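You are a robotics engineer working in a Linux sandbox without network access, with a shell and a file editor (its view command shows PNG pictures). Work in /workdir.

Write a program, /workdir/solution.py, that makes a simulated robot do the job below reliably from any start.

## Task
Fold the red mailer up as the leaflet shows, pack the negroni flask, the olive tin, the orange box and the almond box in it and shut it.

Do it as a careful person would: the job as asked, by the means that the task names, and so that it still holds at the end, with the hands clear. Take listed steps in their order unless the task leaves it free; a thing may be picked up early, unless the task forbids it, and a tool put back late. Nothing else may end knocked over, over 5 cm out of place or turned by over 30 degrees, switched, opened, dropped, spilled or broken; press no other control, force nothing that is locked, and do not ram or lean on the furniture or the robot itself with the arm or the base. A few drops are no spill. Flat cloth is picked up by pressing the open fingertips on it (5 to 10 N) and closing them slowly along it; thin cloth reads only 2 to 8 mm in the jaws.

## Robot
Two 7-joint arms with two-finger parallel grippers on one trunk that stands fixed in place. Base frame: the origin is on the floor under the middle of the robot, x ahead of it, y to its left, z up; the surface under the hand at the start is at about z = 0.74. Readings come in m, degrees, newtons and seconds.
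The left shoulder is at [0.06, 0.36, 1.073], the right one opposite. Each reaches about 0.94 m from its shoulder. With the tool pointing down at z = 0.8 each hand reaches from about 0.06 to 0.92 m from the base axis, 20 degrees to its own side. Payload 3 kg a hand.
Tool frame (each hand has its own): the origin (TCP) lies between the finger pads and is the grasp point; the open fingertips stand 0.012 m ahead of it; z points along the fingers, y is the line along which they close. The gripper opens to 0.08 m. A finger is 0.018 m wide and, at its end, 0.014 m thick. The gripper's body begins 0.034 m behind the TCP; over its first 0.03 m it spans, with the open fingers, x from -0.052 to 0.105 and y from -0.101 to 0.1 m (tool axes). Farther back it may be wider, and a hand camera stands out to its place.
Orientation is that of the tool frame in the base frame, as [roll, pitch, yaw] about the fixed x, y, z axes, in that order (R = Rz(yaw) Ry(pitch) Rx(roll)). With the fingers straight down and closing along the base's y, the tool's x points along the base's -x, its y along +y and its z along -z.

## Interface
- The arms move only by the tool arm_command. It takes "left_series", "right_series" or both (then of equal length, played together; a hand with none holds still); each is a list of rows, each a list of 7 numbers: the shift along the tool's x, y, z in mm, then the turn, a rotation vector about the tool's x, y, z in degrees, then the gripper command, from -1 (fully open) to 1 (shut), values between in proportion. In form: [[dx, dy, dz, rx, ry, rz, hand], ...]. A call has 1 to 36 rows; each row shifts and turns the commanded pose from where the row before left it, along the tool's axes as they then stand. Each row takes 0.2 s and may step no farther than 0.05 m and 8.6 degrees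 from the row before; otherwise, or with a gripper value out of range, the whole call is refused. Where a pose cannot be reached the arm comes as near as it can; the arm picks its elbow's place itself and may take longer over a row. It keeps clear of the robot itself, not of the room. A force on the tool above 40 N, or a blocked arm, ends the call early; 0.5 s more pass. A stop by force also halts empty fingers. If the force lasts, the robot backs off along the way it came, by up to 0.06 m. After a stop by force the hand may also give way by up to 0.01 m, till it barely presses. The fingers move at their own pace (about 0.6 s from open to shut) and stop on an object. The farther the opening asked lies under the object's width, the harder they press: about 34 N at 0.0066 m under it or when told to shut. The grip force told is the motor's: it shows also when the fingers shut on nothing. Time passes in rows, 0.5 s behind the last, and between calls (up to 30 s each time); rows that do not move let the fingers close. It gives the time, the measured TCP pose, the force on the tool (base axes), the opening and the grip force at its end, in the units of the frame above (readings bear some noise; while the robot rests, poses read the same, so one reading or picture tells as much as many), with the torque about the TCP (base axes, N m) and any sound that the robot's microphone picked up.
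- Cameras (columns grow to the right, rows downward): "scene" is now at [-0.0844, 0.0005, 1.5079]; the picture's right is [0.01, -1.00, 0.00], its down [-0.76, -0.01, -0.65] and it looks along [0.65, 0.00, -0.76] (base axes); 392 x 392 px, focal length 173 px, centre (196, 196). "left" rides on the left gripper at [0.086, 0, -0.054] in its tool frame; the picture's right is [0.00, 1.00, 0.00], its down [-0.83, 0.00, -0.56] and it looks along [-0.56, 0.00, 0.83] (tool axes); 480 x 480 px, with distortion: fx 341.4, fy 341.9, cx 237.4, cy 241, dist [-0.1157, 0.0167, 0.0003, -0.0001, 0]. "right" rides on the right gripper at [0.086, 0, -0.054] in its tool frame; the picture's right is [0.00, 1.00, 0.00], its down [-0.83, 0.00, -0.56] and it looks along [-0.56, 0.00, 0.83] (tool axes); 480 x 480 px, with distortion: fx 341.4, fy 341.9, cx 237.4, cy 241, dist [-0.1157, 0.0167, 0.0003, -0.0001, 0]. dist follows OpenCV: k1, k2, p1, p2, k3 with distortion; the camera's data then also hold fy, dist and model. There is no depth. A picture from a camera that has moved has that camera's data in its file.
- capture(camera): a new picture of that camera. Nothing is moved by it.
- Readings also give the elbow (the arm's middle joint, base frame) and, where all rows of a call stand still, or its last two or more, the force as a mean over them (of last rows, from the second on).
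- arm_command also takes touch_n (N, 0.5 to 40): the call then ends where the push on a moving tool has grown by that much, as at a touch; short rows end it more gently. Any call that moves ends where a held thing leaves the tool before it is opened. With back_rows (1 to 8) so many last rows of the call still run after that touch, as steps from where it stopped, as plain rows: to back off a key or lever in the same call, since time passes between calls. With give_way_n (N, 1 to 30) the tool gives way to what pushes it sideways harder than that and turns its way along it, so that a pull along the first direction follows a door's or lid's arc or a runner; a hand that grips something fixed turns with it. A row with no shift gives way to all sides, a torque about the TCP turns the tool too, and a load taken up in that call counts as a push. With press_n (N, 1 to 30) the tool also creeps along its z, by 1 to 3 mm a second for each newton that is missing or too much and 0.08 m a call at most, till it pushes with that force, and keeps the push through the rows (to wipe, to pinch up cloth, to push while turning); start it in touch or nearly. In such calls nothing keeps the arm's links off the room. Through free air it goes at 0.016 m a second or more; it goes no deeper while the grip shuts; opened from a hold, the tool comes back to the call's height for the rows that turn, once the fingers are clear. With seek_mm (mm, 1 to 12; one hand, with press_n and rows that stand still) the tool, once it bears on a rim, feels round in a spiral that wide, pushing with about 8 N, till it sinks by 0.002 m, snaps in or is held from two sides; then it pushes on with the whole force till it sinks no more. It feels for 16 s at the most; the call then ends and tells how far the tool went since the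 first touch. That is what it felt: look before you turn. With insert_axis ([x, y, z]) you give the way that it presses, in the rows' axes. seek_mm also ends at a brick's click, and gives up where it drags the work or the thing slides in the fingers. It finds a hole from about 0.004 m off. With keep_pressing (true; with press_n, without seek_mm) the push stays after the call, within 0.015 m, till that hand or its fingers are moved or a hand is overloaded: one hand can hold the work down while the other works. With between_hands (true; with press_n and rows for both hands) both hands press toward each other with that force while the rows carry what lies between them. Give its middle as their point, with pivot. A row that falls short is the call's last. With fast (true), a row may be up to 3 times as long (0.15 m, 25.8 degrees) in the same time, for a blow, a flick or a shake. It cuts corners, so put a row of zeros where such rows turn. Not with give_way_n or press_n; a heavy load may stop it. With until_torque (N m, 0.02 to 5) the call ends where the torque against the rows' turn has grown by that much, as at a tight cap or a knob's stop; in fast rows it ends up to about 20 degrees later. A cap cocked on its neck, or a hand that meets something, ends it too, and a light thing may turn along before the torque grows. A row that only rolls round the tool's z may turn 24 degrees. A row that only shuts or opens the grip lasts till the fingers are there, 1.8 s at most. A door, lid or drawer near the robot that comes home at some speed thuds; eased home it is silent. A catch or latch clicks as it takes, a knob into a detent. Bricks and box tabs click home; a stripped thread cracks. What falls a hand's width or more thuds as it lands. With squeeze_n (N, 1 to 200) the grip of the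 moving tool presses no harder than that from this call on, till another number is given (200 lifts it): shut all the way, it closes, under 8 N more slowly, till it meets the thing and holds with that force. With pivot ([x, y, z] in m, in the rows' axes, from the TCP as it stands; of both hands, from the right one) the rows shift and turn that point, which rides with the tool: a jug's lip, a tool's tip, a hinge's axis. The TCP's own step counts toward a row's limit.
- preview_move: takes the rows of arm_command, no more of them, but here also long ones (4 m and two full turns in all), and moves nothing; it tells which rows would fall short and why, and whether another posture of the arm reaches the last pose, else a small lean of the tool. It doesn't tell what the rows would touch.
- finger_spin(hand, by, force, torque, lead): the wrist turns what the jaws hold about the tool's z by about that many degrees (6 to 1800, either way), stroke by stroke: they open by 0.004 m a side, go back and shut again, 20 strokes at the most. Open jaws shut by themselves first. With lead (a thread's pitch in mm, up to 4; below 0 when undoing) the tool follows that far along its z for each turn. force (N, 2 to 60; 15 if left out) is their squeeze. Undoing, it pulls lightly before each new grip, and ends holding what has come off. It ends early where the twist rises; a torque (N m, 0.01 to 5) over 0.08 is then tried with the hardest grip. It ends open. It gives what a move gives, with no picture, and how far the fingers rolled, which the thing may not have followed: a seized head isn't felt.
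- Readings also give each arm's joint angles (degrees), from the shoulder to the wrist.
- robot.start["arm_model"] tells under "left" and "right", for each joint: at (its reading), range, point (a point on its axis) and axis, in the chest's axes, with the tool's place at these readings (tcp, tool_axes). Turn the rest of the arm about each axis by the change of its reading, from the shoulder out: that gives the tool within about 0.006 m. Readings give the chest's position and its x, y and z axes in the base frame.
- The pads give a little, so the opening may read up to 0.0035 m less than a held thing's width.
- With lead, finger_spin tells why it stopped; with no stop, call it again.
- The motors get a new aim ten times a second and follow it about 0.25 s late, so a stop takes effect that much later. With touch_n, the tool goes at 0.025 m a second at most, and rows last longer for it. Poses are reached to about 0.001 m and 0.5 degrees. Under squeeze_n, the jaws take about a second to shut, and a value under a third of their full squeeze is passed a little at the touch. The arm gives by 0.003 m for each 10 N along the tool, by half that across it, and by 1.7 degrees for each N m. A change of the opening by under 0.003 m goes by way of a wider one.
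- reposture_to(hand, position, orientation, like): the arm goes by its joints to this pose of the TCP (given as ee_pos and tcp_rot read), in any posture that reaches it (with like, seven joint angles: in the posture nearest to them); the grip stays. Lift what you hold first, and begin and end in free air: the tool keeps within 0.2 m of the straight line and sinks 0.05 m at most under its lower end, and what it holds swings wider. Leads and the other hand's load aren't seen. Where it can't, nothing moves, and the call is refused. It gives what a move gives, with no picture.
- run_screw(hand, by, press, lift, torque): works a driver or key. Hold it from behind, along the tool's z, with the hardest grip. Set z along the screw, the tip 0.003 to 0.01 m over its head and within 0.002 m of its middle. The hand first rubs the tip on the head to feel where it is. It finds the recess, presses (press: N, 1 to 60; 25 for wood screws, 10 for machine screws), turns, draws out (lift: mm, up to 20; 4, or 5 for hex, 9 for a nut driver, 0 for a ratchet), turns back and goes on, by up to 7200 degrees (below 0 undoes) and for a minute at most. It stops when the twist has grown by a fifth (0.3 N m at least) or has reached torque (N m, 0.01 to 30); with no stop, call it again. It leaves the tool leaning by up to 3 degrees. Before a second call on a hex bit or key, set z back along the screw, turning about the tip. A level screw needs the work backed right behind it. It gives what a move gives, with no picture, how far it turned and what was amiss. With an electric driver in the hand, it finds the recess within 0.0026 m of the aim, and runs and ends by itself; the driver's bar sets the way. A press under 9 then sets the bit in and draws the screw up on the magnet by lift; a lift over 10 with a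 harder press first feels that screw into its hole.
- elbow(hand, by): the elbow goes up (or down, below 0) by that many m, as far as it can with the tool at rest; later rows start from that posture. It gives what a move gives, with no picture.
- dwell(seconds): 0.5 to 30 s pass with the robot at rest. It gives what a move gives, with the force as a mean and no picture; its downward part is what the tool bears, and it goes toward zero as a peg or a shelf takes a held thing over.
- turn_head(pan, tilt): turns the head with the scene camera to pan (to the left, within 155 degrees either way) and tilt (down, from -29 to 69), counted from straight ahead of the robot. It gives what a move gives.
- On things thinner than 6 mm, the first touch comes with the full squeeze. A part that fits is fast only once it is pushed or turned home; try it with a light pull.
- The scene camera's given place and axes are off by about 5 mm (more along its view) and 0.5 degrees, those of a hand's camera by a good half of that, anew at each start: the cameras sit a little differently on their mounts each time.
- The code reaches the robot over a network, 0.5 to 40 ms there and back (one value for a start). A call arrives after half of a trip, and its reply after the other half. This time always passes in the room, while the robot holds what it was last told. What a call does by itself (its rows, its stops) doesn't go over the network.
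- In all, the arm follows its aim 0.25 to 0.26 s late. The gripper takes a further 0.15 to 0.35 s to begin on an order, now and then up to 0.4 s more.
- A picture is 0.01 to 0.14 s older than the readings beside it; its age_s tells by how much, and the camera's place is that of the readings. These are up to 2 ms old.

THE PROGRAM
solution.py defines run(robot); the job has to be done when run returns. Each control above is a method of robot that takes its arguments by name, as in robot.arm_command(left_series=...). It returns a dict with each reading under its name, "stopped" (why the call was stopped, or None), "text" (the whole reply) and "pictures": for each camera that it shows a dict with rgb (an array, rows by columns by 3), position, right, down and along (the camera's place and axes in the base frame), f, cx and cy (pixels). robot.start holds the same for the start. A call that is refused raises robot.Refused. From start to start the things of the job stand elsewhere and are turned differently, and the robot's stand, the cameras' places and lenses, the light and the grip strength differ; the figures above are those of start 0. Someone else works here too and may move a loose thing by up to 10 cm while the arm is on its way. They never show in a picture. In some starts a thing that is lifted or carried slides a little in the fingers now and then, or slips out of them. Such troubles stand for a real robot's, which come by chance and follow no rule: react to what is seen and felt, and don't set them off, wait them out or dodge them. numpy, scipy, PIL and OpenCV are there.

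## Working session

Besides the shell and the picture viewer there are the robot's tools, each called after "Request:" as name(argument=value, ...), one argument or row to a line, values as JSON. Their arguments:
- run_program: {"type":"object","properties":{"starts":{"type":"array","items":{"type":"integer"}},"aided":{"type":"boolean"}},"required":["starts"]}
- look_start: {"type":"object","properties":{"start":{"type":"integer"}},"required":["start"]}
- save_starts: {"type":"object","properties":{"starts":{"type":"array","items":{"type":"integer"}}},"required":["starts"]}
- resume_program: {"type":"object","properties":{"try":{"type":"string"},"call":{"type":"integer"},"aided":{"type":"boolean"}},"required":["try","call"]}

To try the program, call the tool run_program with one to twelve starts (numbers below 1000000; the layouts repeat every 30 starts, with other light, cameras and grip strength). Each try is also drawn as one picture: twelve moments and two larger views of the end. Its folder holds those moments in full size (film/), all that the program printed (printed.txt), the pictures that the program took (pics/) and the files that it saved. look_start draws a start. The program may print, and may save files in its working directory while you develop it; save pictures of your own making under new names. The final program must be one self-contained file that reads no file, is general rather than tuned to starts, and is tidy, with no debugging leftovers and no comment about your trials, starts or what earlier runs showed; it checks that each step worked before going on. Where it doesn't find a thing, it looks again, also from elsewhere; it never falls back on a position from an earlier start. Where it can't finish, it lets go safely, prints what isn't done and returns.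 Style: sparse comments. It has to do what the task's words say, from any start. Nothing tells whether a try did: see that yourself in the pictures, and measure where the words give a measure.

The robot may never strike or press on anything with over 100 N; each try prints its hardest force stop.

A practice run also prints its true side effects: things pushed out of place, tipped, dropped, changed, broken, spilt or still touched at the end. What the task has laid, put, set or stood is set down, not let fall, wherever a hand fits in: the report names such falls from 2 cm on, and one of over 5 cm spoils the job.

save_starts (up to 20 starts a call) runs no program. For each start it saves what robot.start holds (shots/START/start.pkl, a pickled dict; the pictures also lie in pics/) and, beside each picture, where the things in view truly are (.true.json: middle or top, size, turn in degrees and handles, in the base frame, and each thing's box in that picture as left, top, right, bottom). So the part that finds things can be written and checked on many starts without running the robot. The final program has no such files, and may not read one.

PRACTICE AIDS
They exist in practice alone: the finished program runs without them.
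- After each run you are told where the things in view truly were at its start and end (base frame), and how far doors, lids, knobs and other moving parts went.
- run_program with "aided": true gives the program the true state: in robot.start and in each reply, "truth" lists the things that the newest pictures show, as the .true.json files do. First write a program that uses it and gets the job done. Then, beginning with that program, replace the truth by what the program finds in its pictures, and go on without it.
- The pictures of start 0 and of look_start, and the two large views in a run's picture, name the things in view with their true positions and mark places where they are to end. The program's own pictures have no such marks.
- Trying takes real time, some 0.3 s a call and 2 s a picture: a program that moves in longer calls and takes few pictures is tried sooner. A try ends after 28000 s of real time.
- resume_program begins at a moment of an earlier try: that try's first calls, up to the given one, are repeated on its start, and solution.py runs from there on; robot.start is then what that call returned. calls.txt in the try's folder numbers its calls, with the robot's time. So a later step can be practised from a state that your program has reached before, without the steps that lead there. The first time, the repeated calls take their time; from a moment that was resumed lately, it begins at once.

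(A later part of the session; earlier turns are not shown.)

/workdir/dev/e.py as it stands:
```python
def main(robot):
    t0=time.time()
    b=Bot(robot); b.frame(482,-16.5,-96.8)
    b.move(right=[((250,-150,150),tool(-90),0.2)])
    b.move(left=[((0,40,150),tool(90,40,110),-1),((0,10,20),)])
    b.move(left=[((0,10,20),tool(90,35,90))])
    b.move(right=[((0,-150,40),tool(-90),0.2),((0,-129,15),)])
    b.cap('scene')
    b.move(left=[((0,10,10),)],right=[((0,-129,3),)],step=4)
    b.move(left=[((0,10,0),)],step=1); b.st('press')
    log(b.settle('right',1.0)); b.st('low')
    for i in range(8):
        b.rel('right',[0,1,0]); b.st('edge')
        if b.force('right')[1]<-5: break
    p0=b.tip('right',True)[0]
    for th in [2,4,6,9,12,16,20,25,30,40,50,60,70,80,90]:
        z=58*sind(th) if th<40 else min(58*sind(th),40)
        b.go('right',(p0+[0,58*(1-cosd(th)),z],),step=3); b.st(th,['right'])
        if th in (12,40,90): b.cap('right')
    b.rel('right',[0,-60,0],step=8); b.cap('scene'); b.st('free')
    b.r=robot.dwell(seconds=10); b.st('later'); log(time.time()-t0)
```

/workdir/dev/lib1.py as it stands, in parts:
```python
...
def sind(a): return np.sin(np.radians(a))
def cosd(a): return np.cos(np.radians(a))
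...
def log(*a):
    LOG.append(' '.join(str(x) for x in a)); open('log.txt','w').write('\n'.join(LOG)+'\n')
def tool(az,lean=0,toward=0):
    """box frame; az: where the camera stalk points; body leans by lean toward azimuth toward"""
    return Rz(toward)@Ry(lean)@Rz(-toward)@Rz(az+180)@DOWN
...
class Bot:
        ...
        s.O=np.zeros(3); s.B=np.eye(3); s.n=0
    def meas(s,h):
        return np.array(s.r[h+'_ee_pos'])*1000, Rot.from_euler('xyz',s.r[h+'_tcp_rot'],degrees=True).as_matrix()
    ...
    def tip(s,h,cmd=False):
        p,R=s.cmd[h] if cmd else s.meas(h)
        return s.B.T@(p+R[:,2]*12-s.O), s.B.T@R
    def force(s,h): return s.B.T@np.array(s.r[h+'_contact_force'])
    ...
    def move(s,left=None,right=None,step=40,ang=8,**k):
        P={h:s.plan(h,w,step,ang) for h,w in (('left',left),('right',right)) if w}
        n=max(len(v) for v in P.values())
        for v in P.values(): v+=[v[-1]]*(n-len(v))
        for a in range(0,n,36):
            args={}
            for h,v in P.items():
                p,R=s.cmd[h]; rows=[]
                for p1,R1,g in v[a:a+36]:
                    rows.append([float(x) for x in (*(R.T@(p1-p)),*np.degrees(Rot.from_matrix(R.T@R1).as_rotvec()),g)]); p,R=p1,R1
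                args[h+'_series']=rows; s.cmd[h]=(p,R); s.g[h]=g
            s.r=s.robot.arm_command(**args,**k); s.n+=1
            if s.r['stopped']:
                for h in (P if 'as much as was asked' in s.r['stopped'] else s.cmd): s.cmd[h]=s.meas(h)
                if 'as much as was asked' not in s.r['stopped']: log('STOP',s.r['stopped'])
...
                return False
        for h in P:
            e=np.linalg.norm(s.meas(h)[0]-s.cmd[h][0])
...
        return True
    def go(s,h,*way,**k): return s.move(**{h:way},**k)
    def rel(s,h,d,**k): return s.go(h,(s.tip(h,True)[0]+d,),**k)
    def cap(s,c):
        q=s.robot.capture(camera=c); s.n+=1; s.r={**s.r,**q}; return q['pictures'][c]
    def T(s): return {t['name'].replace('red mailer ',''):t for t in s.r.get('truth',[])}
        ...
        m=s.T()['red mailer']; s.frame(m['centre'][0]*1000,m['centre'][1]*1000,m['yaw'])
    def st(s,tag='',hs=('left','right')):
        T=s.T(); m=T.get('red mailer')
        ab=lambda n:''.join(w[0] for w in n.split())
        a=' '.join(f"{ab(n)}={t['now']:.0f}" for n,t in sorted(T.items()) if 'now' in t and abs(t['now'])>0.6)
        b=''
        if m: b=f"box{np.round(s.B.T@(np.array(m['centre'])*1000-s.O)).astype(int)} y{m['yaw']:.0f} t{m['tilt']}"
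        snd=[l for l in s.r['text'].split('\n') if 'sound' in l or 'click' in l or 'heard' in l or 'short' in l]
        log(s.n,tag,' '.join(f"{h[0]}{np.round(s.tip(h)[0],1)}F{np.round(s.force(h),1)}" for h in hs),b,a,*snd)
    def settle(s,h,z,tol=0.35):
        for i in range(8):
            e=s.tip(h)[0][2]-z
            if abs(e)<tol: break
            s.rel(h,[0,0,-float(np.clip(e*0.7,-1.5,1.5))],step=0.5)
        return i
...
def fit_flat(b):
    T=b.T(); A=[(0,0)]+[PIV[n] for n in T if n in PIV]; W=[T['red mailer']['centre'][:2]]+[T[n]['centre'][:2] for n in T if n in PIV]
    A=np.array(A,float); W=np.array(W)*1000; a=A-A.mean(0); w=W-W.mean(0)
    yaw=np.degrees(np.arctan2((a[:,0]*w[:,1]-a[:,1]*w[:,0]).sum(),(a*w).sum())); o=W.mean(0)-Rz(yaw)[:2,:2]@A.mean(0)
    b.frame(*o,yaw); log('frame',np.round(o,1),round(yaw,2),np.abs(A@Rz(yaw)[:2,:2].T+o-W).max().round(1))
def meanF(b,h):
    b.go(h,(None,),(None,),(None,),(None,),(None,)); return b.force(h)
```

```bash
cd /workdir; cat >> dev/lib1.py <<'E'
def two(cA,cB,lean,inward,stalk_in=False):
    """pose whose fingertips' inner lower edges lie at cA and cB"""
    cA=np.array(cA,float); cB=np.array(cB,float); u=(cA-cB)/np.linalg.norm(cA-cB)
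    i=np.array(inward,float); i=i-u*(i@u); i/=np.linalg.norm(i)
    up=np.cross(u,i); up*=np.sign(up[2])
    f=i*cosd(lean)+up*sind(lean); z=i*sind(lean)-up*cosd(lean)
    x=f if stalk_in else -f
    return (cA+cB)/2-9*f, np.stack([x,np.cross(z,x),z],1)
E
dev/mk <<'E'
def main(robot):
    b=Bot(robot); fit_flat(b); I=(0,1,0)
    b.move(right=[((0,20,150),tool(90,33,90),-1),((0,0,20),)],left=[((0,-140,100),tool(-90),-1),((0,-131,15),)])
    b.cap('left')
    b.move(right=[((0,0,10),)],left=[two((47,-121,3.5),(-47,-124,3.5),0,I)],step=4); b.move(right=[((0,0,-1),)],step=1); b.st('press')
    b.settle('left',0.9)
    for i in range(12):
        b.rel('left',[0,1 if i else 3,0],step=1)
        if b.force('left')[1]<-7: break
    b.st('edge')
    p0=b.tip('left',True)[0]; y=p0[1]+9+1.5; z=p0[2]
    b.go('left',two((47,y+0.3,z+5),(-47,y-3,z+1),0,I),two((47,y+0.8,z+11),(-47,y-2.5,z+1),0,I),step=2); b.st('A up')
    b.go('left',two((47,y+0.8,z+11),(-47,y+0.8,z+1),0,I),two((47,y-2,z+11),(-47,y+1.5,z+1),0,I),step=1); b.st('B in',['left'])
    b.go('left',two((47,y-2,z+1),(-47,y+1.5,z+1),0,I),two((47,y+1,z+1),(-47,y+1,z+1),0,I),step=2); b.st('both',['left']); b.cap('left')
    ex=y+117-1.0; log('ex',ex)
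    def ramp(th,ln,d):
        e=np.array([0,-59-(58-ex)*cosd(th)-1.5*sind(th),1.5+(58-ex)*sind(th)-1.5*cosd(th)])
        c=e+d*np.array([0,sind(ln),-cosd(ln)])
        return two(c+[47,0,0],c-[47,0,0],ln,I)
    for k in [(16,12,7),(24,25,8),(34,30,10),(45,30,12)]:
        b.go('left',ramp(*k),step=3); b.st(k,['left'])
    if b.T()['front wall']['now']<30: raise Abort
    b.O+=b.B@[0,1,0]
    def push(th,r=45):
        ln=min(30,30-(th-90)*.4)
        c=np.array([0,-59-r*cosd(th)-1.5*sind(th),1.5+r*sind(th)-1.5*cosd(th)])
        return two(c+[47,0,0],c-[47,0,0],ln,I)
    b.go('left',push(60),push(75),step=5); b.st('75')
    def back(top):
        rest=max(25,top*0.55-18)
        b.go('left',*[push(t) for t in np.linspace(top,rest,6)],step=8); b.st('back',['left']); return rest
    rest=back(75)
    b.go('right',((0,0,14),),step=4); b.go('right',((0,25,20),),((0,25,10),),step=15); b.go('right',((0,25,-1),),step=2)
    for top,hold in ((100,0),(100,20),(125,0),(145,0),(165,0)):
        if top==125: b.go('right',((0,25,14),),step=4); b.go('right',((0,50,20),),((0,50,10),),step=15); b.go('right',((0,50,-1),),step=2)
        b.go('left',*[push(t) for t in np.linspace(rest,top,8)],step=8); meanF(b,'left'); b.st(top,['left'])
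        if hold: b.r=robot.dwell(seconds=hold); b.st('held',['left'])
        rest=back(top)
    b.cap('left')
    b.r=robot.dwell(seconds=20); b.st('later')
E
```

```text
(no output)
```

Request:
run_program(
  starts=[22],
  aided=true,
)

```text
start 22: the program ran to its end; ended at 26 s after 23 calls; force stops 0; side effects: parcel is still touched; picture: runs/016_start22/film.png
truly, at the start (base frame, m): red mailer middle [0.557, -0.022, 0.741], turned -168.0 degrees; negroni flask middle [0.416, 0.326, 0.749], turned 128.0 degrees; red mailer inside top [0.558, -0.026, 0.743], turned -168.0 degrees; olive tin middle [0.64, 0.281, 0.749], turned -6.0 degrees; orange box middle [0.397, -0.212, 0.749], turned 54.0 degrees; almond box middle [0.386, -0.331, 0.75], turned 0.0 degrees; red mailer lid middle [0.594, -0.194, 0.741], turned to -0.0 degrees (shut 90.0, open 0.0); red mailer tuck flap middle [0.612, -0.275, 0.741], turned to -0.0 degrees (shut 90.0, open 0.0); red mailer left lid wing middle [0.7, -0.172, 0.741], turned to 0.0 degrees (shut 90.0, open 0.0); red mailer back wall middle [0.576, -0.109, 0.741], turned to -0.0 degrees (shut 90.0, open 0.0); red mailer right lid wing middle [0.488, -0.218, 0.741], turned to 0.0 degrees (shut 90.0, open 0.0); red mailer left back ear middle [0.694, -0.082, 0.741], turned to 0.0 degrees (shut 90.0, open 0.0); red mailer right back ear middle [0.457, -0.133, 0.741], turned to 0.0 degrees (shut 90.0, open 0.0); red mailer front wall middle [0.538, 0.064, 0.741], turned to 0.0 degrees (shut 90.0, open 0.0); red mailer right front ear middle [0.42, 0.037, 0.741], turned to -0.0 degrees (shut 90.0, open 0.0); red mailer left outer wall middle [0.682, 0.005, 0.741], turned to -0.0 degrees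 (shut 90.0, open 0.0)
truly, at the end (base frame, m): red mailer middle [0.56, -0.026, 0.741], turned -168.0 degrees; negroni flask middle [0.416, 0.326, 0.749], turned 128.0 degrees; red mailer inside top [0.56, -0.03, 0.743], turned -168.0 degrees; olive tin middle [0.64, 0.281, 0.749], turned -6.0 degrees; orange box middle [0.397, -0.212, 0.749], turned 54.0 degrees; almond box middle [0.386, -0.331, 0.75], turned 0.0 degrees; red mailer front wall middle [0.541, 0.061, 0.741], turned to 0.0 degrees (shut 90.0, open 0.0); red mailer back wall middle [0.578, -0.112, 0.741], turned to 0.0 degrees (shut 90.0, open 0.0); red mailer right front ear middle [0.423, 0.034, 0.742], turned to 0.0 degrees (shut 90.0, open 0.0); red mailer left outer wall middle [0.685, 0.001, 0.742], turned to 0.3 degrees (shut 90.0, open 0.0); red mailer right outer wall middle [0.435, -0.053, 0.741], turned to 0.0 degrees (shut 90.0, open 0.0); red mailer left front ear middle [0.659, 0.085, 0.742], turned to 0.0 degrees (shut 90.0, open 0.0); red mailer right back ear middle [0.46, -0.137, 0.742], turned to 0.0 degrees (shut 90.0, open 0.0); red mailer right wall top middle [0.402, -0.06, 0.742], turned to -0.0 degrees (shut 90.0, open 0.0); red mailer lid middle [0.597, -0.197, 0.742], turned to -0.0 degrees (shut 90.0, open 0.0); red mailer left inner wall middle [0.748, 0.015, 0.742], turned to -0.0 degrees (shut 90.0, open 0.0)
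truly, parts that move: red mailer lid turns from 90 (shut) to 0 (open) degrees: -0 at the start, -0 to -0 on the way, -0 at the end; red mailer tuck flap turns from 90 (shut) to 0 (open) degrees: -0 at the start, -0 to -0 on the way, -0 at the end; red mailer left lid wing turns from 90 (shut) to 0 (open) degrees: 0 at the start, 0 to 0 on the way, 0 at the end; red mailer back wall turns from 90 (shut) to 0 (open) degrees: -0 at the start, -0 to -0 on the way, 0 at the end; red mailer right lid wing turns from 90 (shut) to 0 (open) degrees: 0 at the start, 0 to 0 on the way, 0 at the end; red mailer left back ear turns from 90 (shut) to 0 (open) degrees: 0 at the start, 0 to 0 on the way, 0 at the end; red mailer right back ear turns from 90 (shut) to 0 (open) degrees: 0 at the start, 0 to 0 on the way, 0 at the end; red mailer front wall turns from 90 (shut) to 0 (open) degrees: 0 at the start, 0 to 12.2 on the way, 0 at the end
```

```bash
cd /workdir; d=$(ls -d runs/* | tail -1); cat $d/log.txt | grep -v -E "^(left|right|chest|head)"
```

```text
frame [556.8 -22.2] -167.75 0.9
4 press l[   0.2 -131.     3.9]F[0.2 0.8 0.1] r[-0.6 -0.5  7.6]F[ 5.8  1.1 20. ] box[0 0 1] y-168 t0 
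14 edge l[   0.2 -127.2    0.9]F[ 0.  -7.1  1.2] r[-1.3  0.1  7.6]F[ 5.2  1.  18.6] box[-1  0  1] y-168 t0 
15 A up l[   0.8 -126.2    6. ]F[ 0.3 -5.   0. ] r[-1.6  0.5  7.6]F[ 4.6  3.1 19.7] box[-1  1  1] y-168 t0 fw=9
16 B in l[  -0.6 -126.3    6.1]F[-1.9 -7.   0.9] box[-1  1  1] y-168 t0 fw=1
17 both l[  -0.3 -125.4    1.1]F[-0.1 -6.9 -0.5] box[-1  1  1] y-168 t0 fw=1
ex 2.00458002347942
19 (16, 12, 7) l[  -0.1 -123.9    5.9]F[-0.7 -9.8 -0.3] box[-2  2  1] y-168 t0 fw=7
20 (24, 25, 8) l[  -0.6 -119.9   12. ]F[ -1.5 -11.8  -1.5] box[-2  4  1] y-168 t0 fw=12
21 (34, 30, 10) l[   0.5 -109.2   19. ]F[ 0.2  0.5 -0.2] box[-2  4  1] y-168 t0 
22 (45, 30, 12) l[  -0.1 -101.9   25.5]F[-0.5 -0.4  0.1] box[-2  4  1] y-168 t0 
aborted
```

```bash
cd /workdir; python3 - <<'E'
s=open('dev/lib1.py').read()
s=s.replace("s.r=s.robot.arm_command(**args,**k); s.n+=1","s.r=s.robot.arm_command(**args,**k); s.n+=1; s.dump()")
s=s.replace("s.n+=1; s.r={**s.r,**q};","s.n+=1; s.dump(); s.r={**s.r,**q};")
s=s.replace("    def meas(s,h):","""        s.hist={}
        if RESUME:
            s.n=RESUME['n']; s.O=np.array(RESUME['O']); s.B=np.array(RESUME['B']); s.g=RESUME['g']
            s.cmd={h:(np.array(p),np.array(R)) for h,(p,R) in RESUME['cmd'].items()}
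    def dump(s):
        s.hist[s.n]=dict(n=s.n,O=s.O.tolist(),B=s.B.tolist(),g=dict(s.g),cmd={h:(p.tolist(),R.tolist()) for h,(p,R) in s.cmd.items()})
        pickle.dump(s.hist,open('state.pkl','wb'))
    def wait(s,t):
        s.r=s.robot.dwell(seconds=t); s.n+=1; s.dump()
    def meas(s,h):""",1)
s=s.replace("F{np.round(s.force(h),1)}\"","F{np.round(s.force(h),1)}\"+(f\"M{np.round(s.B.T@np.array(s.r[h+'_moment']),2)}\" if mom else '')")
s=s.replace("def st(s,tag='',hs=('left','right')):","def st(s,tag='',hs=('left','right'),mom=False):")
s=s.replace("LOG=[]\n","LOG=[]\nRESUME=None\n",1)
open('dev/lib1.py','w').write(s)
E
cat > dev/mk <<'E'
#!/bin/bash
# mk [try call] < experiment
cd /workdir; cat > dev/e.py; cat dev/lib1.py > solution.py
if [ -n "$1" ]; then python3 -c "
import pickle,glob
print('RESUME=',pickle.load(open(glob.glob('runs/$1*/state.pkl')[0],'rb'))[$2])" >> solution.py; fi
cat dev/e.py >> solution.py
E
cat > dev/lg <<'E'
#!/bin/bash
cd /workdir; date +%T; d=$(ls -d runs/* | tail -1); grep -v -E "^(left_|right_|chest|head|clock)" $d/log.txt | sed -E 's/ +/ /g; s/\[ /[/g; s/ \]/]/g'
E
chmod +x dev/lg
dev/mk <<'E'
def main(robot):
    b=Bot(robot); fit_flat(b); I=(0,1,0)
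    b.move(right=[((0,20,150),tool(90,33,90),-1),((0,0,20),)],left=[((0,-140,100),tool(-90),-1),((0,-131,15),)])
    b.cap('left')
    b.move(right=[((0,0,10),)],left=[two((47,-121,3.5),(-47,-124,3.5),0,I)],step=4); b.move(right=[((0,0,-1),)],step=1); b.st('press')
    b.settle('left',0.9)
    for i in range(12):
        b.rel('left',[0,1 if i else 3,0],step=1)
        if b.force('left')[1]<-8: break
    L=['left']
    b.st('edge',L,1)
    p0=b.tip('left',True)[0]; y=p0[1]+9+1.5; z=p0[2]
    b.go('left',two((47,y+0.3,z+5),(-47,y-3,z+1),0,I),two((47,y+0.8,z+10),(-47,y-2.5,z+1),0,I),step=2); b.st('A up',L,1)
    b.cap('left')
    for d in [-1.5,-0.5,0.5,1.5,2.5]:
        b.go('left',two((47,y+0.8,z+10),(-47,y+d,z+1),0,I),step=1); b.st(('B',d),L,1)
    b.cap('left')
    for d in [0,-1,-2,-3]:
        b.go('left',two((47,y+d,z+10),(-47,y+2.5,z+1),0,I),step=1); b.st(('A',d),L,1)
    b.cap('left')
    for i in range(3): b.wait(2); b.st('wait',L,1)
E
```

```text
(no output)
```

Request:
run_program(
  starts=[22],
  aided=true,
)

```text
start 22: the program ran to its end; ended at 37 s after 36 calls; force stops 1, the hardest at 40 N; side effects: parcel is still touched; picture: runs/017_start22/film.png
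truly, at the start (base frame, m): red mailer middle [0.557, -0.022, 0.741], turned -168.0 degrees; negroni flask middle [0.416, 0.326, 0.749], turned 128.0 degrees; red mailer inside top [0.558, -0.026, 0.743], turned -168.0 degrees; olive tin middle [0.64, 0.281, 0.749], turned -6.0 degrees; orange box middle [0.397, -0.212, 0.749], turned 54.0 degrees; almond box middle [0.386, -0.331, 0.75], turned 0.0 degrees; red mailer lid middle [0.594, -0.194, 0.741], turned to -0.0 degrees (shut 90.0, open 0.0); red mailer tuck flap middle [0.612, -0.275, 0.741], turned to -0.0 degrees (shut 90.0, open 0.0); red mailer left lid wing middle [0.7, -0.172, 0.741], turned to 0.0 degrees (shut 90.0, open 0.0); red mailer back wall middle [0.576, -0.109, 0.741], turned to -0.0 degrees (shut 90.0, open 0.0); red mailer right lid wing middle [0.488, -0.218, 0.741], turned to 0.0 degrees (shut 90.0, open 0.0); red mailer left back ear middle [0.694, -0.082, 0.741], turned to 0.0 degrees (shut 90.0, open 0.0); red mailer right back ear middle [0.457, -0.133, 0.741], turned to 0.0 degrees (shut 90.0, open 0.0); red mailer front wall middle [0.538, 0.064, 0.741], turned to 0.0 degrees (shut 90.0, open 0.0); red mailer right front ear middle [0.42, 0.037, 0.741], turned to -0.0 degrees (shut 90.0, open 0.0); red mailer left outer wall middle [0.682, 0.005, 0.741], turned to -0.0 degrees (shut 90.0, open 0.0)
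truly, at the end (base frame, m): red mailer middle [0.561, -0.034, 0.741], turned -166.0 degrees; negroni flask middle [0.416, 0.326, 0.749], turned 128.0 degrees; red mailer inside top [0.562, -0.037, 0.743], turned -166.0 degrees; olive tin middle [0.64, 0.281, 0.749], turned -6.0 degrees; orange box middle [0.397, -0.212, 0.749], turned 54.0 degrees; almond box middle [0.386, -0.331, 0.75], turned 0.0 degrees; red mailer front wall middle [0.54, 0.052, 0.742], turned to 0.0 degrees (shut 90.0, open 0.0); red mailer back wall middle [0.582, -0.12, 0.741], turned to -0.0 degrees (shut 90.0, open 0.0); red mailer left front ear middle [0.658, 0.08, 0.742], turned to 0.0 degrees (shut 90.0, open 0.0); red mailer right outer wall middle [0.436, -0.064, 0.742], turned to 0.0 degrees (shut 90.0, open 0.0); red mailer left outer wall middle [0.685, -0.003, 0.742], turned to 0.1 degrees (shut 90.0, open 0.0); red mailer right front ear middle [0.422, 0.023, 0.742], turned to 0.0 degrees (shut 90.0, open 0.0); red mailer right back ear middle [0.464, -0.147, 0.742], turned to 0.0 degrees (shut 90.0, open 0.0); red mailer right wall top middle [0.404, -0.071, 0.742], turned to -0.0 degrees (shut 90.0, open 0.0); red mailer lid middle [0.602, -0.204, 0.741], turned to 0.0 degrees (shut 90.0, open 0.0); red mailer right inner wall middle [0.373, -0.079, 0.742], turned to -0.0 degrees (shut 90.0, open 0.0)
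truly, parts that move: red mailer lid turns from 90 (shut) to 0 (open) degrees: -0 at the start, -0 to -0 on the way, 0 at the end; red mailer tuck flap turns from 90 (shut) to 0 (open) degrees: -0 at the start, -0 to -0 on the way, -0 at the end; red mailer left lid wing turns from 90 (shut) to 0 (open) degrees: 0 at the start, 0 to 0 on the way, 0 at the end; red mailer back wall turns from 90 (shut) to 0 (open) degrees: -0 at the start, -0 to -0 on the way, -0 at the end; red mailer right lid wing turns from 90 (shut) to 0 (open) degrees: 0 at the start, 0 to 0 on the way, 0 at the end; red mailer left back ear turns from 90 (shut) to 0 (open) degrees: 0 at the start, 0 to 0 on the way, 0 at the end; red mailer right back ear turns from 90 (shut) to 0 (open) degrees: 0 at the start, 0 to 0 on the way, 0 at the end; red mailer front wall turns from 90 (shut) to 0 (open) degrees: 0 at the start, 0 to 0.1 on the way, 0 at the end
```

```bash
cd /workdir; dev/lg; d=$(ls -d runs/* | tail -1); python3 - $d <<'E'
import sys,glob,cv2,numpy as np
fs=sorted(glob.glob(sys.argv[1]+'/pics/*left.png'))[2:]
ims=[cv2.resize(cv2.rotate(cv2.imread(f),cv2.ROTATE_180)[50:180],None,fx=3,fy=3,interpolation=cv2.INTER_CUBIC) for f in fs]
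cv2.imwrite('dev/v.png',(255*(np.vstack(ims)/255.)**0.55).astype(np.uint8))
E
```

```text
18:33:54
frame [556.8 -22.2] -167.75 0.9
4 press l[0.2 -131.1 3.7]F[0.1 -0. 0.5] r[-0.4 -0.5 7.4]F[6.3 0.9 19.5] box[0 0 1] y-168 t0 
STOP stopped in row 1 (right hand): the force on the tool passed its limit at 40 N (the readings are from after the stop); the commanded pose is now the measured one
20 edge l[-0.3 -120.7 0.7]F[-0.1 -0.6 0.4]M[0.01 -0.01 0.02] box[-2 6 1] y-166 t0 
21 A up l[-0.6 -120.1 5.5]F[0. -0.9 0.6]M[-0.01 0.03 0.] box[-2 6 1] y-166 t0 
23 ('B', -1.5) l[-0.5 -120.2 5.4]F[-0.2 -1.4 -0.4]M[-0.04 -0.01 0.02] box[-2 6 1] y-166 t0 
24 ('B', -0.5) l[-0.9 -119. 5.7]F[0. -1.3 -0.3]M[-0.04 -0.04 0.] box[-1 8 1] y-166 t0 
25 ('B', 0.5) l[-0.6 -117.9 5.7]F[-0.3 -0.4 -0.1]M[0.04 -0.05 -0.04] box[-1 9 1] y-166 t0 
26 ('B', 1.5) l[-0.6 -117.4 5.9]F[0. -1.3 -0.6]M[0. 0.01 0.03] box[-2 10 1] y-166 t0 
27 ('B', 2.5) l[-0.6 -117.4 5.9]F[-1.4 -0.8 -0.9]M[-0.03 -0.01 0.03] box[-2 11 1] y-166 t0 
29 ('A', 0) l[-0.4 -117.3 6.]F[-0.3 -0.9 -0.7]M[0.02 -0. 0.02] box[-2 11 1] y-166 t0 
30 ('A', -1) l[-1. -117.9 6.]F[-0. 0.7 -0.3]M[-0. 0.04 0.02] box[-2 12 1] y-166 t0 
31 ('A', -2) l[-0.9 -118.6 5.9]F[0.1 -0.5 0.9]M[-0.01 0. 0.04] box[-2 12 1] y-166 t0 
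32 ('A', -3) l[-0.9 -119.3 5.9]F[0.6 1.7 0.6]M[0. 0.01 0.01] box[-2 12 1] y-166 t0 
34 wait l[-1. -119.4 5.9]F[0.7 0.5 0.3]M[0.01 -0.01 0.03] box[-2 12 1] y-166 t0 
35 wait l[-1. -119.4 5.9]F[0.1 1.2 0.1]M[-0.01 -0.01 0.04] box[-2 12 1] y-166 t0 
36 wait l[-1. -119.4 5.9]F[-0.2 -0.2 0.3]M[0.02 0.01 0.01] box[-2 12 1] y-166 t0 
```

View /workdir/dev/v.png

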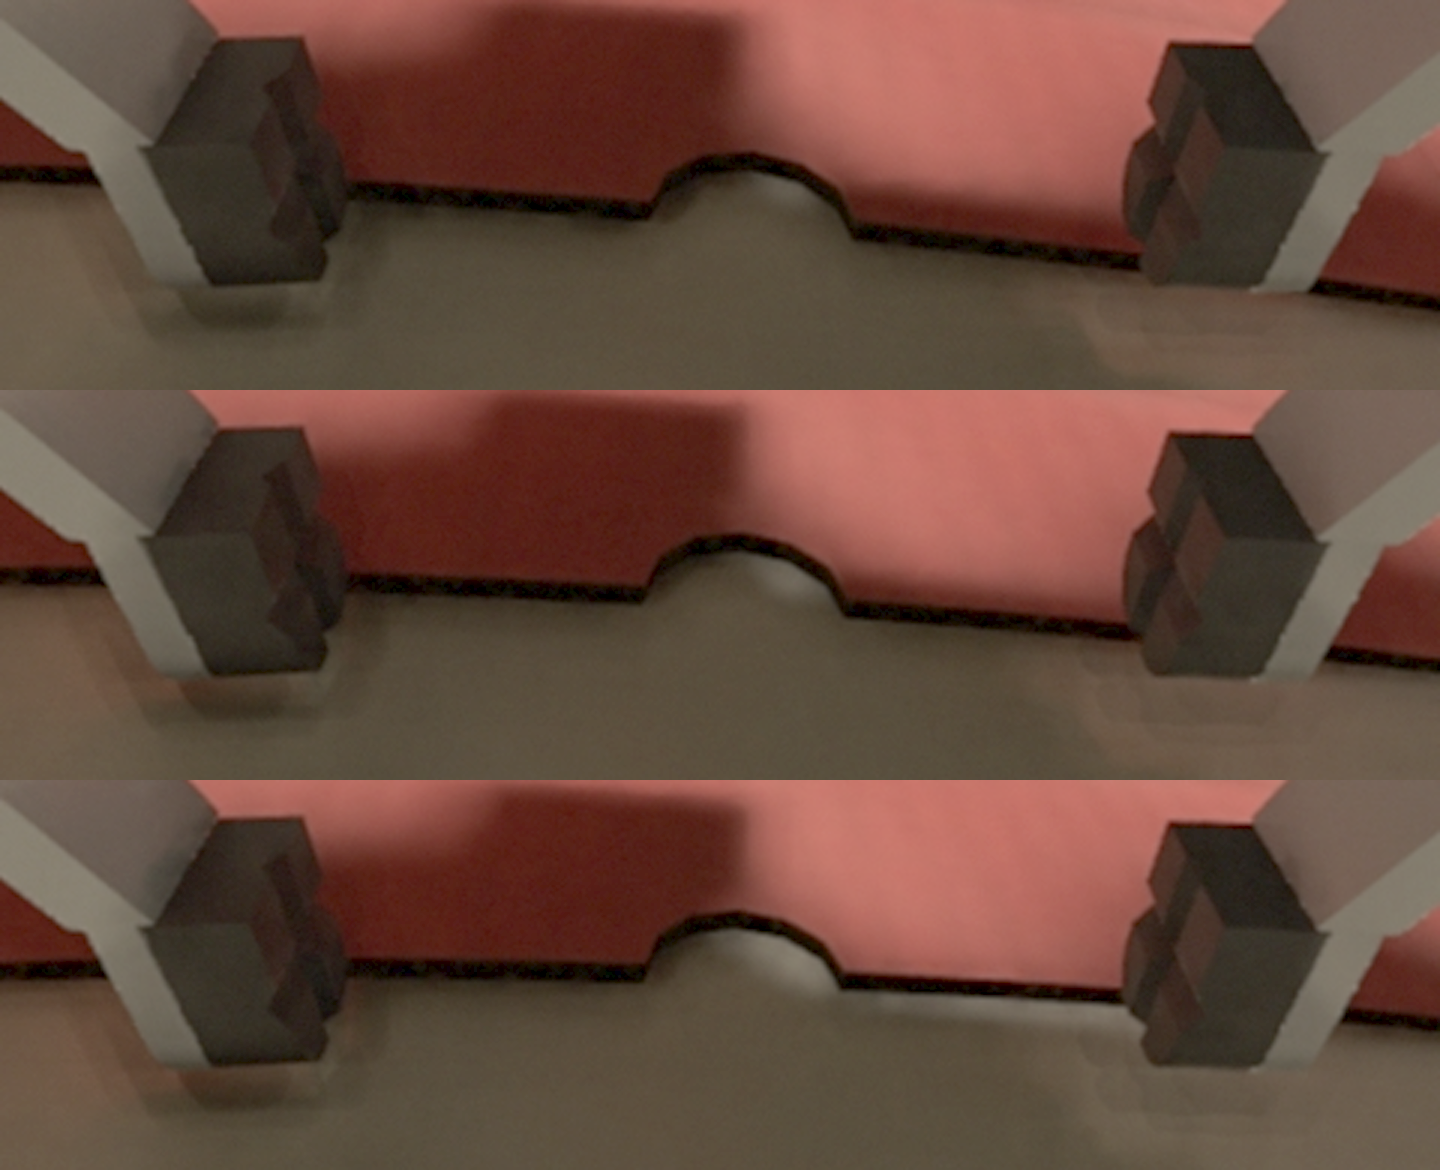

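```bash
cd /workdir; ls; ls dev runs; cat dev/lib1.py; cat dev/mk; cat dev/e.py
```

```text
dev
pics
runs
shots
solution.py
start0
dev:
all_a.png
all_b.png
e.py
lg
lib0.py
lib1.py
mk
mont.py
rect.py
survey.py
v.png
v2.png

runs:
002_start1
004_start11
005_start11
006_start11
007_start11
008_start11
009_start11
010_start11
011_start11
012_start22
013_start22
014_start22
015_start22
016_start22
017_start22
import numpy as np, cv2, pickle, time
from scipy.spatial.transform import Rotation as Rot
DOWN=np.diag([-1.,1,-1])
def Rx(a): return Rot.from_euler('x',a,degrees=True).as_matrix()
def Ry(a): return Rot.from_euler('y',a,degrees=True).as_matrix()
def Rz(a): return Rot.from_euler('z',a,degrees=True).as_matrix()
def sind(a): return np.sin(np.radians(a))
def cosd(a): return np.cos(np.radians(a))
LOG=[]
RESUME=None
class Abort(Exception): pass
def run(robot):
    try: main(robot)
    except Abort:
        log('aborted'); robot.capture(camera='scene')

def log(*a):
    LOG.append(' '.join(str(x) for x in a)); open('log.txt','w').write('\n'.join(LOG)+'\n')
def tool(az,lean=0,toward=0):
    """box frame; az: where the camera stalk points; body leans by lean toward azimuth toward"""
    return Rz(toward)@Ry(lean)@Rz(-toward)@Rz(az+180)@DOWN
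def split(h,R):
    u=-R[:,2]; ax=np.array([-u[1],u[0],0]); sn=np.linalg.norm(ax)
    v=ax/sn*np.arctan2(sn,u[2]) if sn>1e-9 else ax
    x=Rot.from_rotvec(-v).apply(R[:,0]); mid=100 if h=='left' else 260
    az=(np.degrees(np.arctan2(x[1],x[0]))-mid+180)%360+mid-180
    return np.array([*np.degrees(v[:2]),az])
def join(a): return Rot.from_rotvec([a[0],a[1],0],degrees=True).as_matrix()@Rz(a[2]+180)@DOWN
class Bot:
    def __init__(s,robot):
        s.robot=robot; s.r=robot.start
        s.cmd={h:s.meas(h) for h in ('left','right')}
        s.g={h:1-s.r[h+'_grip_width']/0.04 for h in s.cmd}
        s.g={h:float(np.clip(v,-1,1)) for h,v in s.g.items()}
        s.O=np.zeros(3); s.B=np.eye(3); s.n=0
        s.hist={}
        if RESUME:
            s.n=RESUME['n']; s.O=np.array(RESUME['O']); s.B=np.array(RESUME['B']); s.g=RESUME['g']
            s.cmd={h:(np.array(p),np.array(R)) for h,(p,R) in RESUME['cmd'].items()}
    def dump(s):
        s.hist[s.n]=dict(n=s.n,O=s.O.tolist(),B=s.B.tolist(),g=dict(s.g),cmd={h:(p.tolist(),R.tolist()) for h,(p,R) in s.cmd.items()})
        pickle.dump(s.hist,open('state.pkl','wb'))
    def wait(s,t):
        s.r=s.robot.dwell(seconds=t); s.n+=1; s.dump()
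    def meas(s,h):
        return np.array(s.r[h+'_ee_pos'])*1000, Rot.from_euler('xyz',s.r[h+'_tcp_rot'],degrees=True).as_matrix()
    def frame(s,x,y,yaw): s.O=np.array([x,y,740.]); s.B=Rz(yaw)
    def tip(s,h,cmd=False):
        p,R=s.cmd[h] if cmd else s.meas(h)
        return s.B.T@(p+R[:,2]*12-s.O), s.B.T@R
    def force(s,h): return s.B.T@np.array(s.r[h+'_contact_force'])
    def plan(s,h,way,step,ang):
        p,R=s.tip(h,True); g=s.g[h]; out=[]
        for w in way:
            p1=p if w[0] is None else np.array(w[0],float); R1=w[1] if len(w)>1 and w[1] is not None else R
            g=w[2] if len(w)>2 else g
            a0,a1=split(h,s.B@R),split(h,s.B@R1)
            n=int(max(1,np.ceil(np.linalg.norm(p1-p)/step-1e-6),np.ceil(np.linalg.norm(a1-a0)/ang-1e-6)))
            while True:
                seg=[]; last=s.O+s.B@p-(s.B@R)[:,2]*12; Rl=s.B@R; ok=True
                for i in range(1,n+1):
                    Ri=join(a0+(a1-a0)*i/n); q=s.O+s.B@(p+(p1-p)*i/n)-Ri[:,2]*12
                    ok&=np.linalg.norm(q-last)<49.5 and np.degrees(Rot.from_matrix(Rl.T@Ri).magnitude())<8.5
                    seg.append((q,Ri,g)); last,Rl=q,Ri
                if ok: break
                n+=1
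            out+=seg
            p,R=p1,R1
        return out
    def move(s,left=None,right=None,step=40,ang=8,**k):
        P={h:s.plan(h,w,step,ang) for h,w in (('left',left),('right',right)) if w}
        n=max(len(v) for v in P.values())
        for v in P.values(): v+=[v[-1]]*(n-len(v))
        for a in range(0,n,36):
            args={}
            for h,v in P.items():
                p,R=s.cmd[h]; rows=[]
                for p1,R1,g in v[a:a+36]:
                    rows.append([float(x) for x in (*(R.T@(p1-p)),*np.degrees(Rot.from_matrix(R.T@R1).as_rotvec()),g)]); p,R=p1,R1
                args[h+'_series']=rows; s.cmd[h]=(p,R); s.g[h]=g
            s.r=s.robot.arm_command(**args,**k); s.n+=1; s.dump()
            if s.r['stopped']:
                for h in (P if 'as much as was asked' in s.r['stopped'] else s.cmd): s.cmd[h]=s.meas(h)
                if 'as much as was asked' not in s.r['stopped']: log('STOP',s.r['stopped'])
                if 'force' not in s.r['stopped']: log(s.r['text']); raise Abort()
                return False
        for h in P:
            e=np.linalg.norm(s.meas(h)[0]-s.cmd[h][0])
            if e>15: log('FAR',h,e,s.r['text']); raise Abort()
        return True
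    def go(s,h,*way,**k): return s.move(**{h:way},**k)
    def rel(s,h,d,**k): return s.go(h,(s.tip(h,True)[0]+d,),**k)
    def cap(s,c):
        q=s.robot.capture(camera=c); s.n+=1; s.dump(); s.r={**s.r,**q}; return q['pictures'][c]
    def T(s): return {t['name'].replace('red mailer ',''):t for t in s.r.get('truth',[])}
    def sync(s):
        m=s.T()['red mailer']; s.frame(m['centre'][0]*1000,m['centre'][1]*1000,m['yaw'])
    def st(s,tag='',hs=('left','right'),mom=False):
        T=s.T(); m=T.get('red mailer')
        ab=lambda n:''.join(w[0] for w in n.split())
        a=' '.join(f"{ab(n)}={t['now']:.0f}" for n,t in sorted(T.items()) if 'now' in t and abs(t['now'])>0.6)
        b=''
        if m: b=f"box{np.round(s.B.T@(np.array(m['centre'])*1000-s.O)).astype(int)} y{m['yaw']:.0f} t{m['tilt']}"
        snd=[l for l in s.r['text'].split('\n') if 'sound' in l or 'click' in l or 'heard' in l or 'short' in l]
        log(s.n,tag,' '.join(f"{h[0]}{np.round(s.tip(h)[0],1)}F{np.round(s.force(h),1)}"+(f"M{np.round(s.B.T@np.array(s.r[h+'_moment']),2)}" if mom else '') for h in hs),b,a,*snd)
    def settle(s,h,z,tol=0.35):
        for i in range(8):
            e=s.tip(h)[0][2]-z
            if abs(e)<tol: break
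            s.rel(h,[0,0,-float(np.clip(e*0.7,-1.5,1.5))],step=0.5)
        return i
np.set_printoptions(suppress=True)
PIV={'back wall':(0,88.4),'lid':(0,175),'tuck flap':(0,258.5),'front wall':(0,-88)}
for _n,_s in (('left',-1),('right',1)):
    for _k,_v in {'outer wall':(128.3,0),'wall top':(160.8,0),'inner wall':(192.6,0),'back ear':(121,87.3),'front ear':(121,-87.3),'lid wing':(108,177.5)}.items(): PIV[_n+' '+_k]=(_s*_v[0],_v[1])
def fit_flat(b):
    T=b.T(); A=[(0,0)]+[PIV[n] for n in T if n in PIV]; W=[T['red mailer']['centre'][:2]]+[T[n]['centre'][:2] for n in T if n in PIV]
    A=np.array(A,float); W=np.array(W)*1000; a=A-A.mean(0); w=W-W.mean(0)
    yaw=np.degrees(np.arctan2((a[:,0]*w[:,1]-a[:,1]*w[:,0]).sum(),(a*w).sum())); o=W.mean(0)-Rz(yaw)[:2,:2]@A.mean(0)
    b.frame(*o,yaw); log('frame',np.round(o,1),round(yaw,2),np.abs(A@Rz(yaw)[:2,:2].T+o-W).max().round(1))
def meanF(b,h):
    b.go(h,(None,),(None,),(None,),(None,),(None,)); return b.force(h)
def two(cA,cB,lean,inward,stalk_in=False):
    """pose whose fingertips' inner lower edges lie at cA and cB"""
    cA=np.array(cA,float); cB=np.array(cB,float); u=(cA-cB)/np.linalg.norm(cA-cB)
    i=np.array(inward,float); i=i-u*(i@u); i/=np.linalg.norm(i)
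    up=np.cross(u,i); up*=np.sign(up[2])
    f=i*cosd(lean)+up*sind(lean); z=i*sind(lean)-up*cosd(lean)
    x=f if stalk_in else -f
    return (cA+cB)/2-9*f, np.stack([x,np.cross(z,x),z],1)
#!/bin/bash
# mk [try call] < experiment
cd /workdir; cat > dev/e.py; cat dev/lib1.py > solution.py
if [ -n "$1" ]; then python3 -c "
import pickle,glob
print('RESUME=',pickle.load(open(glob.glob('runs/$1*/state.pkl')[0],'rb'))[$2])" >> solution.py; fi
cat dev/e.py >> solution.py
def main(robot):
    b=Bot(robot); fit_flat(b); I=(0,1,0)
    b.move(right=[((0,20,150),tool(90,33,90),-1),((0,0,20),)],left=[((0,-140,100),tool(-90),-1),((0,-131,15),)])
    b.cap('left')
    b.move(right=[((0,0,10),)],left=[two((47,-121,3.5),(-47,-124,3.5),0,I)],step=4); b.move(right=[((0,0,-1),)],step=1); b.st('press')
    b.settle('left',0.9)
    for i in range(12):
        b.rel('left',[0,1 if i else 3,0],step=1)
        if b.force('left')[1]<-8: break
    L=['left']
    b.st('edge',L,1)
    p0=b.tip('left',True)[0]; y=p0[1]+9+1.5; z=p0[2]
    b.go('left',two((47,y+0.3,z+5),(-47,y-3,z+1),0,I),two((47,y+0.8,z+10),(-47,y-2.5,z+1),0,I),step=2); b.st('A up',L,1)
    b.cap('left')
    for d in [-1.5,-0.5,0.5,1.5,2.5]:
        b.go('left',two((47,y+0.8,z+10),(-47,y+d,z+1),0,I),step=1); b.st(('B',d),L,1)
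    b.cap('left')
    for d in [0,-1,-2,-3]:
        b.go('left',two((47,y+d,z+10),(-47,y+2.5,z+1),0,I),step=1); b.st(('A',d),L,1)
    b.cap('left')
    for i in range(3): b.wait(2); b.st('wait',L,1)
```

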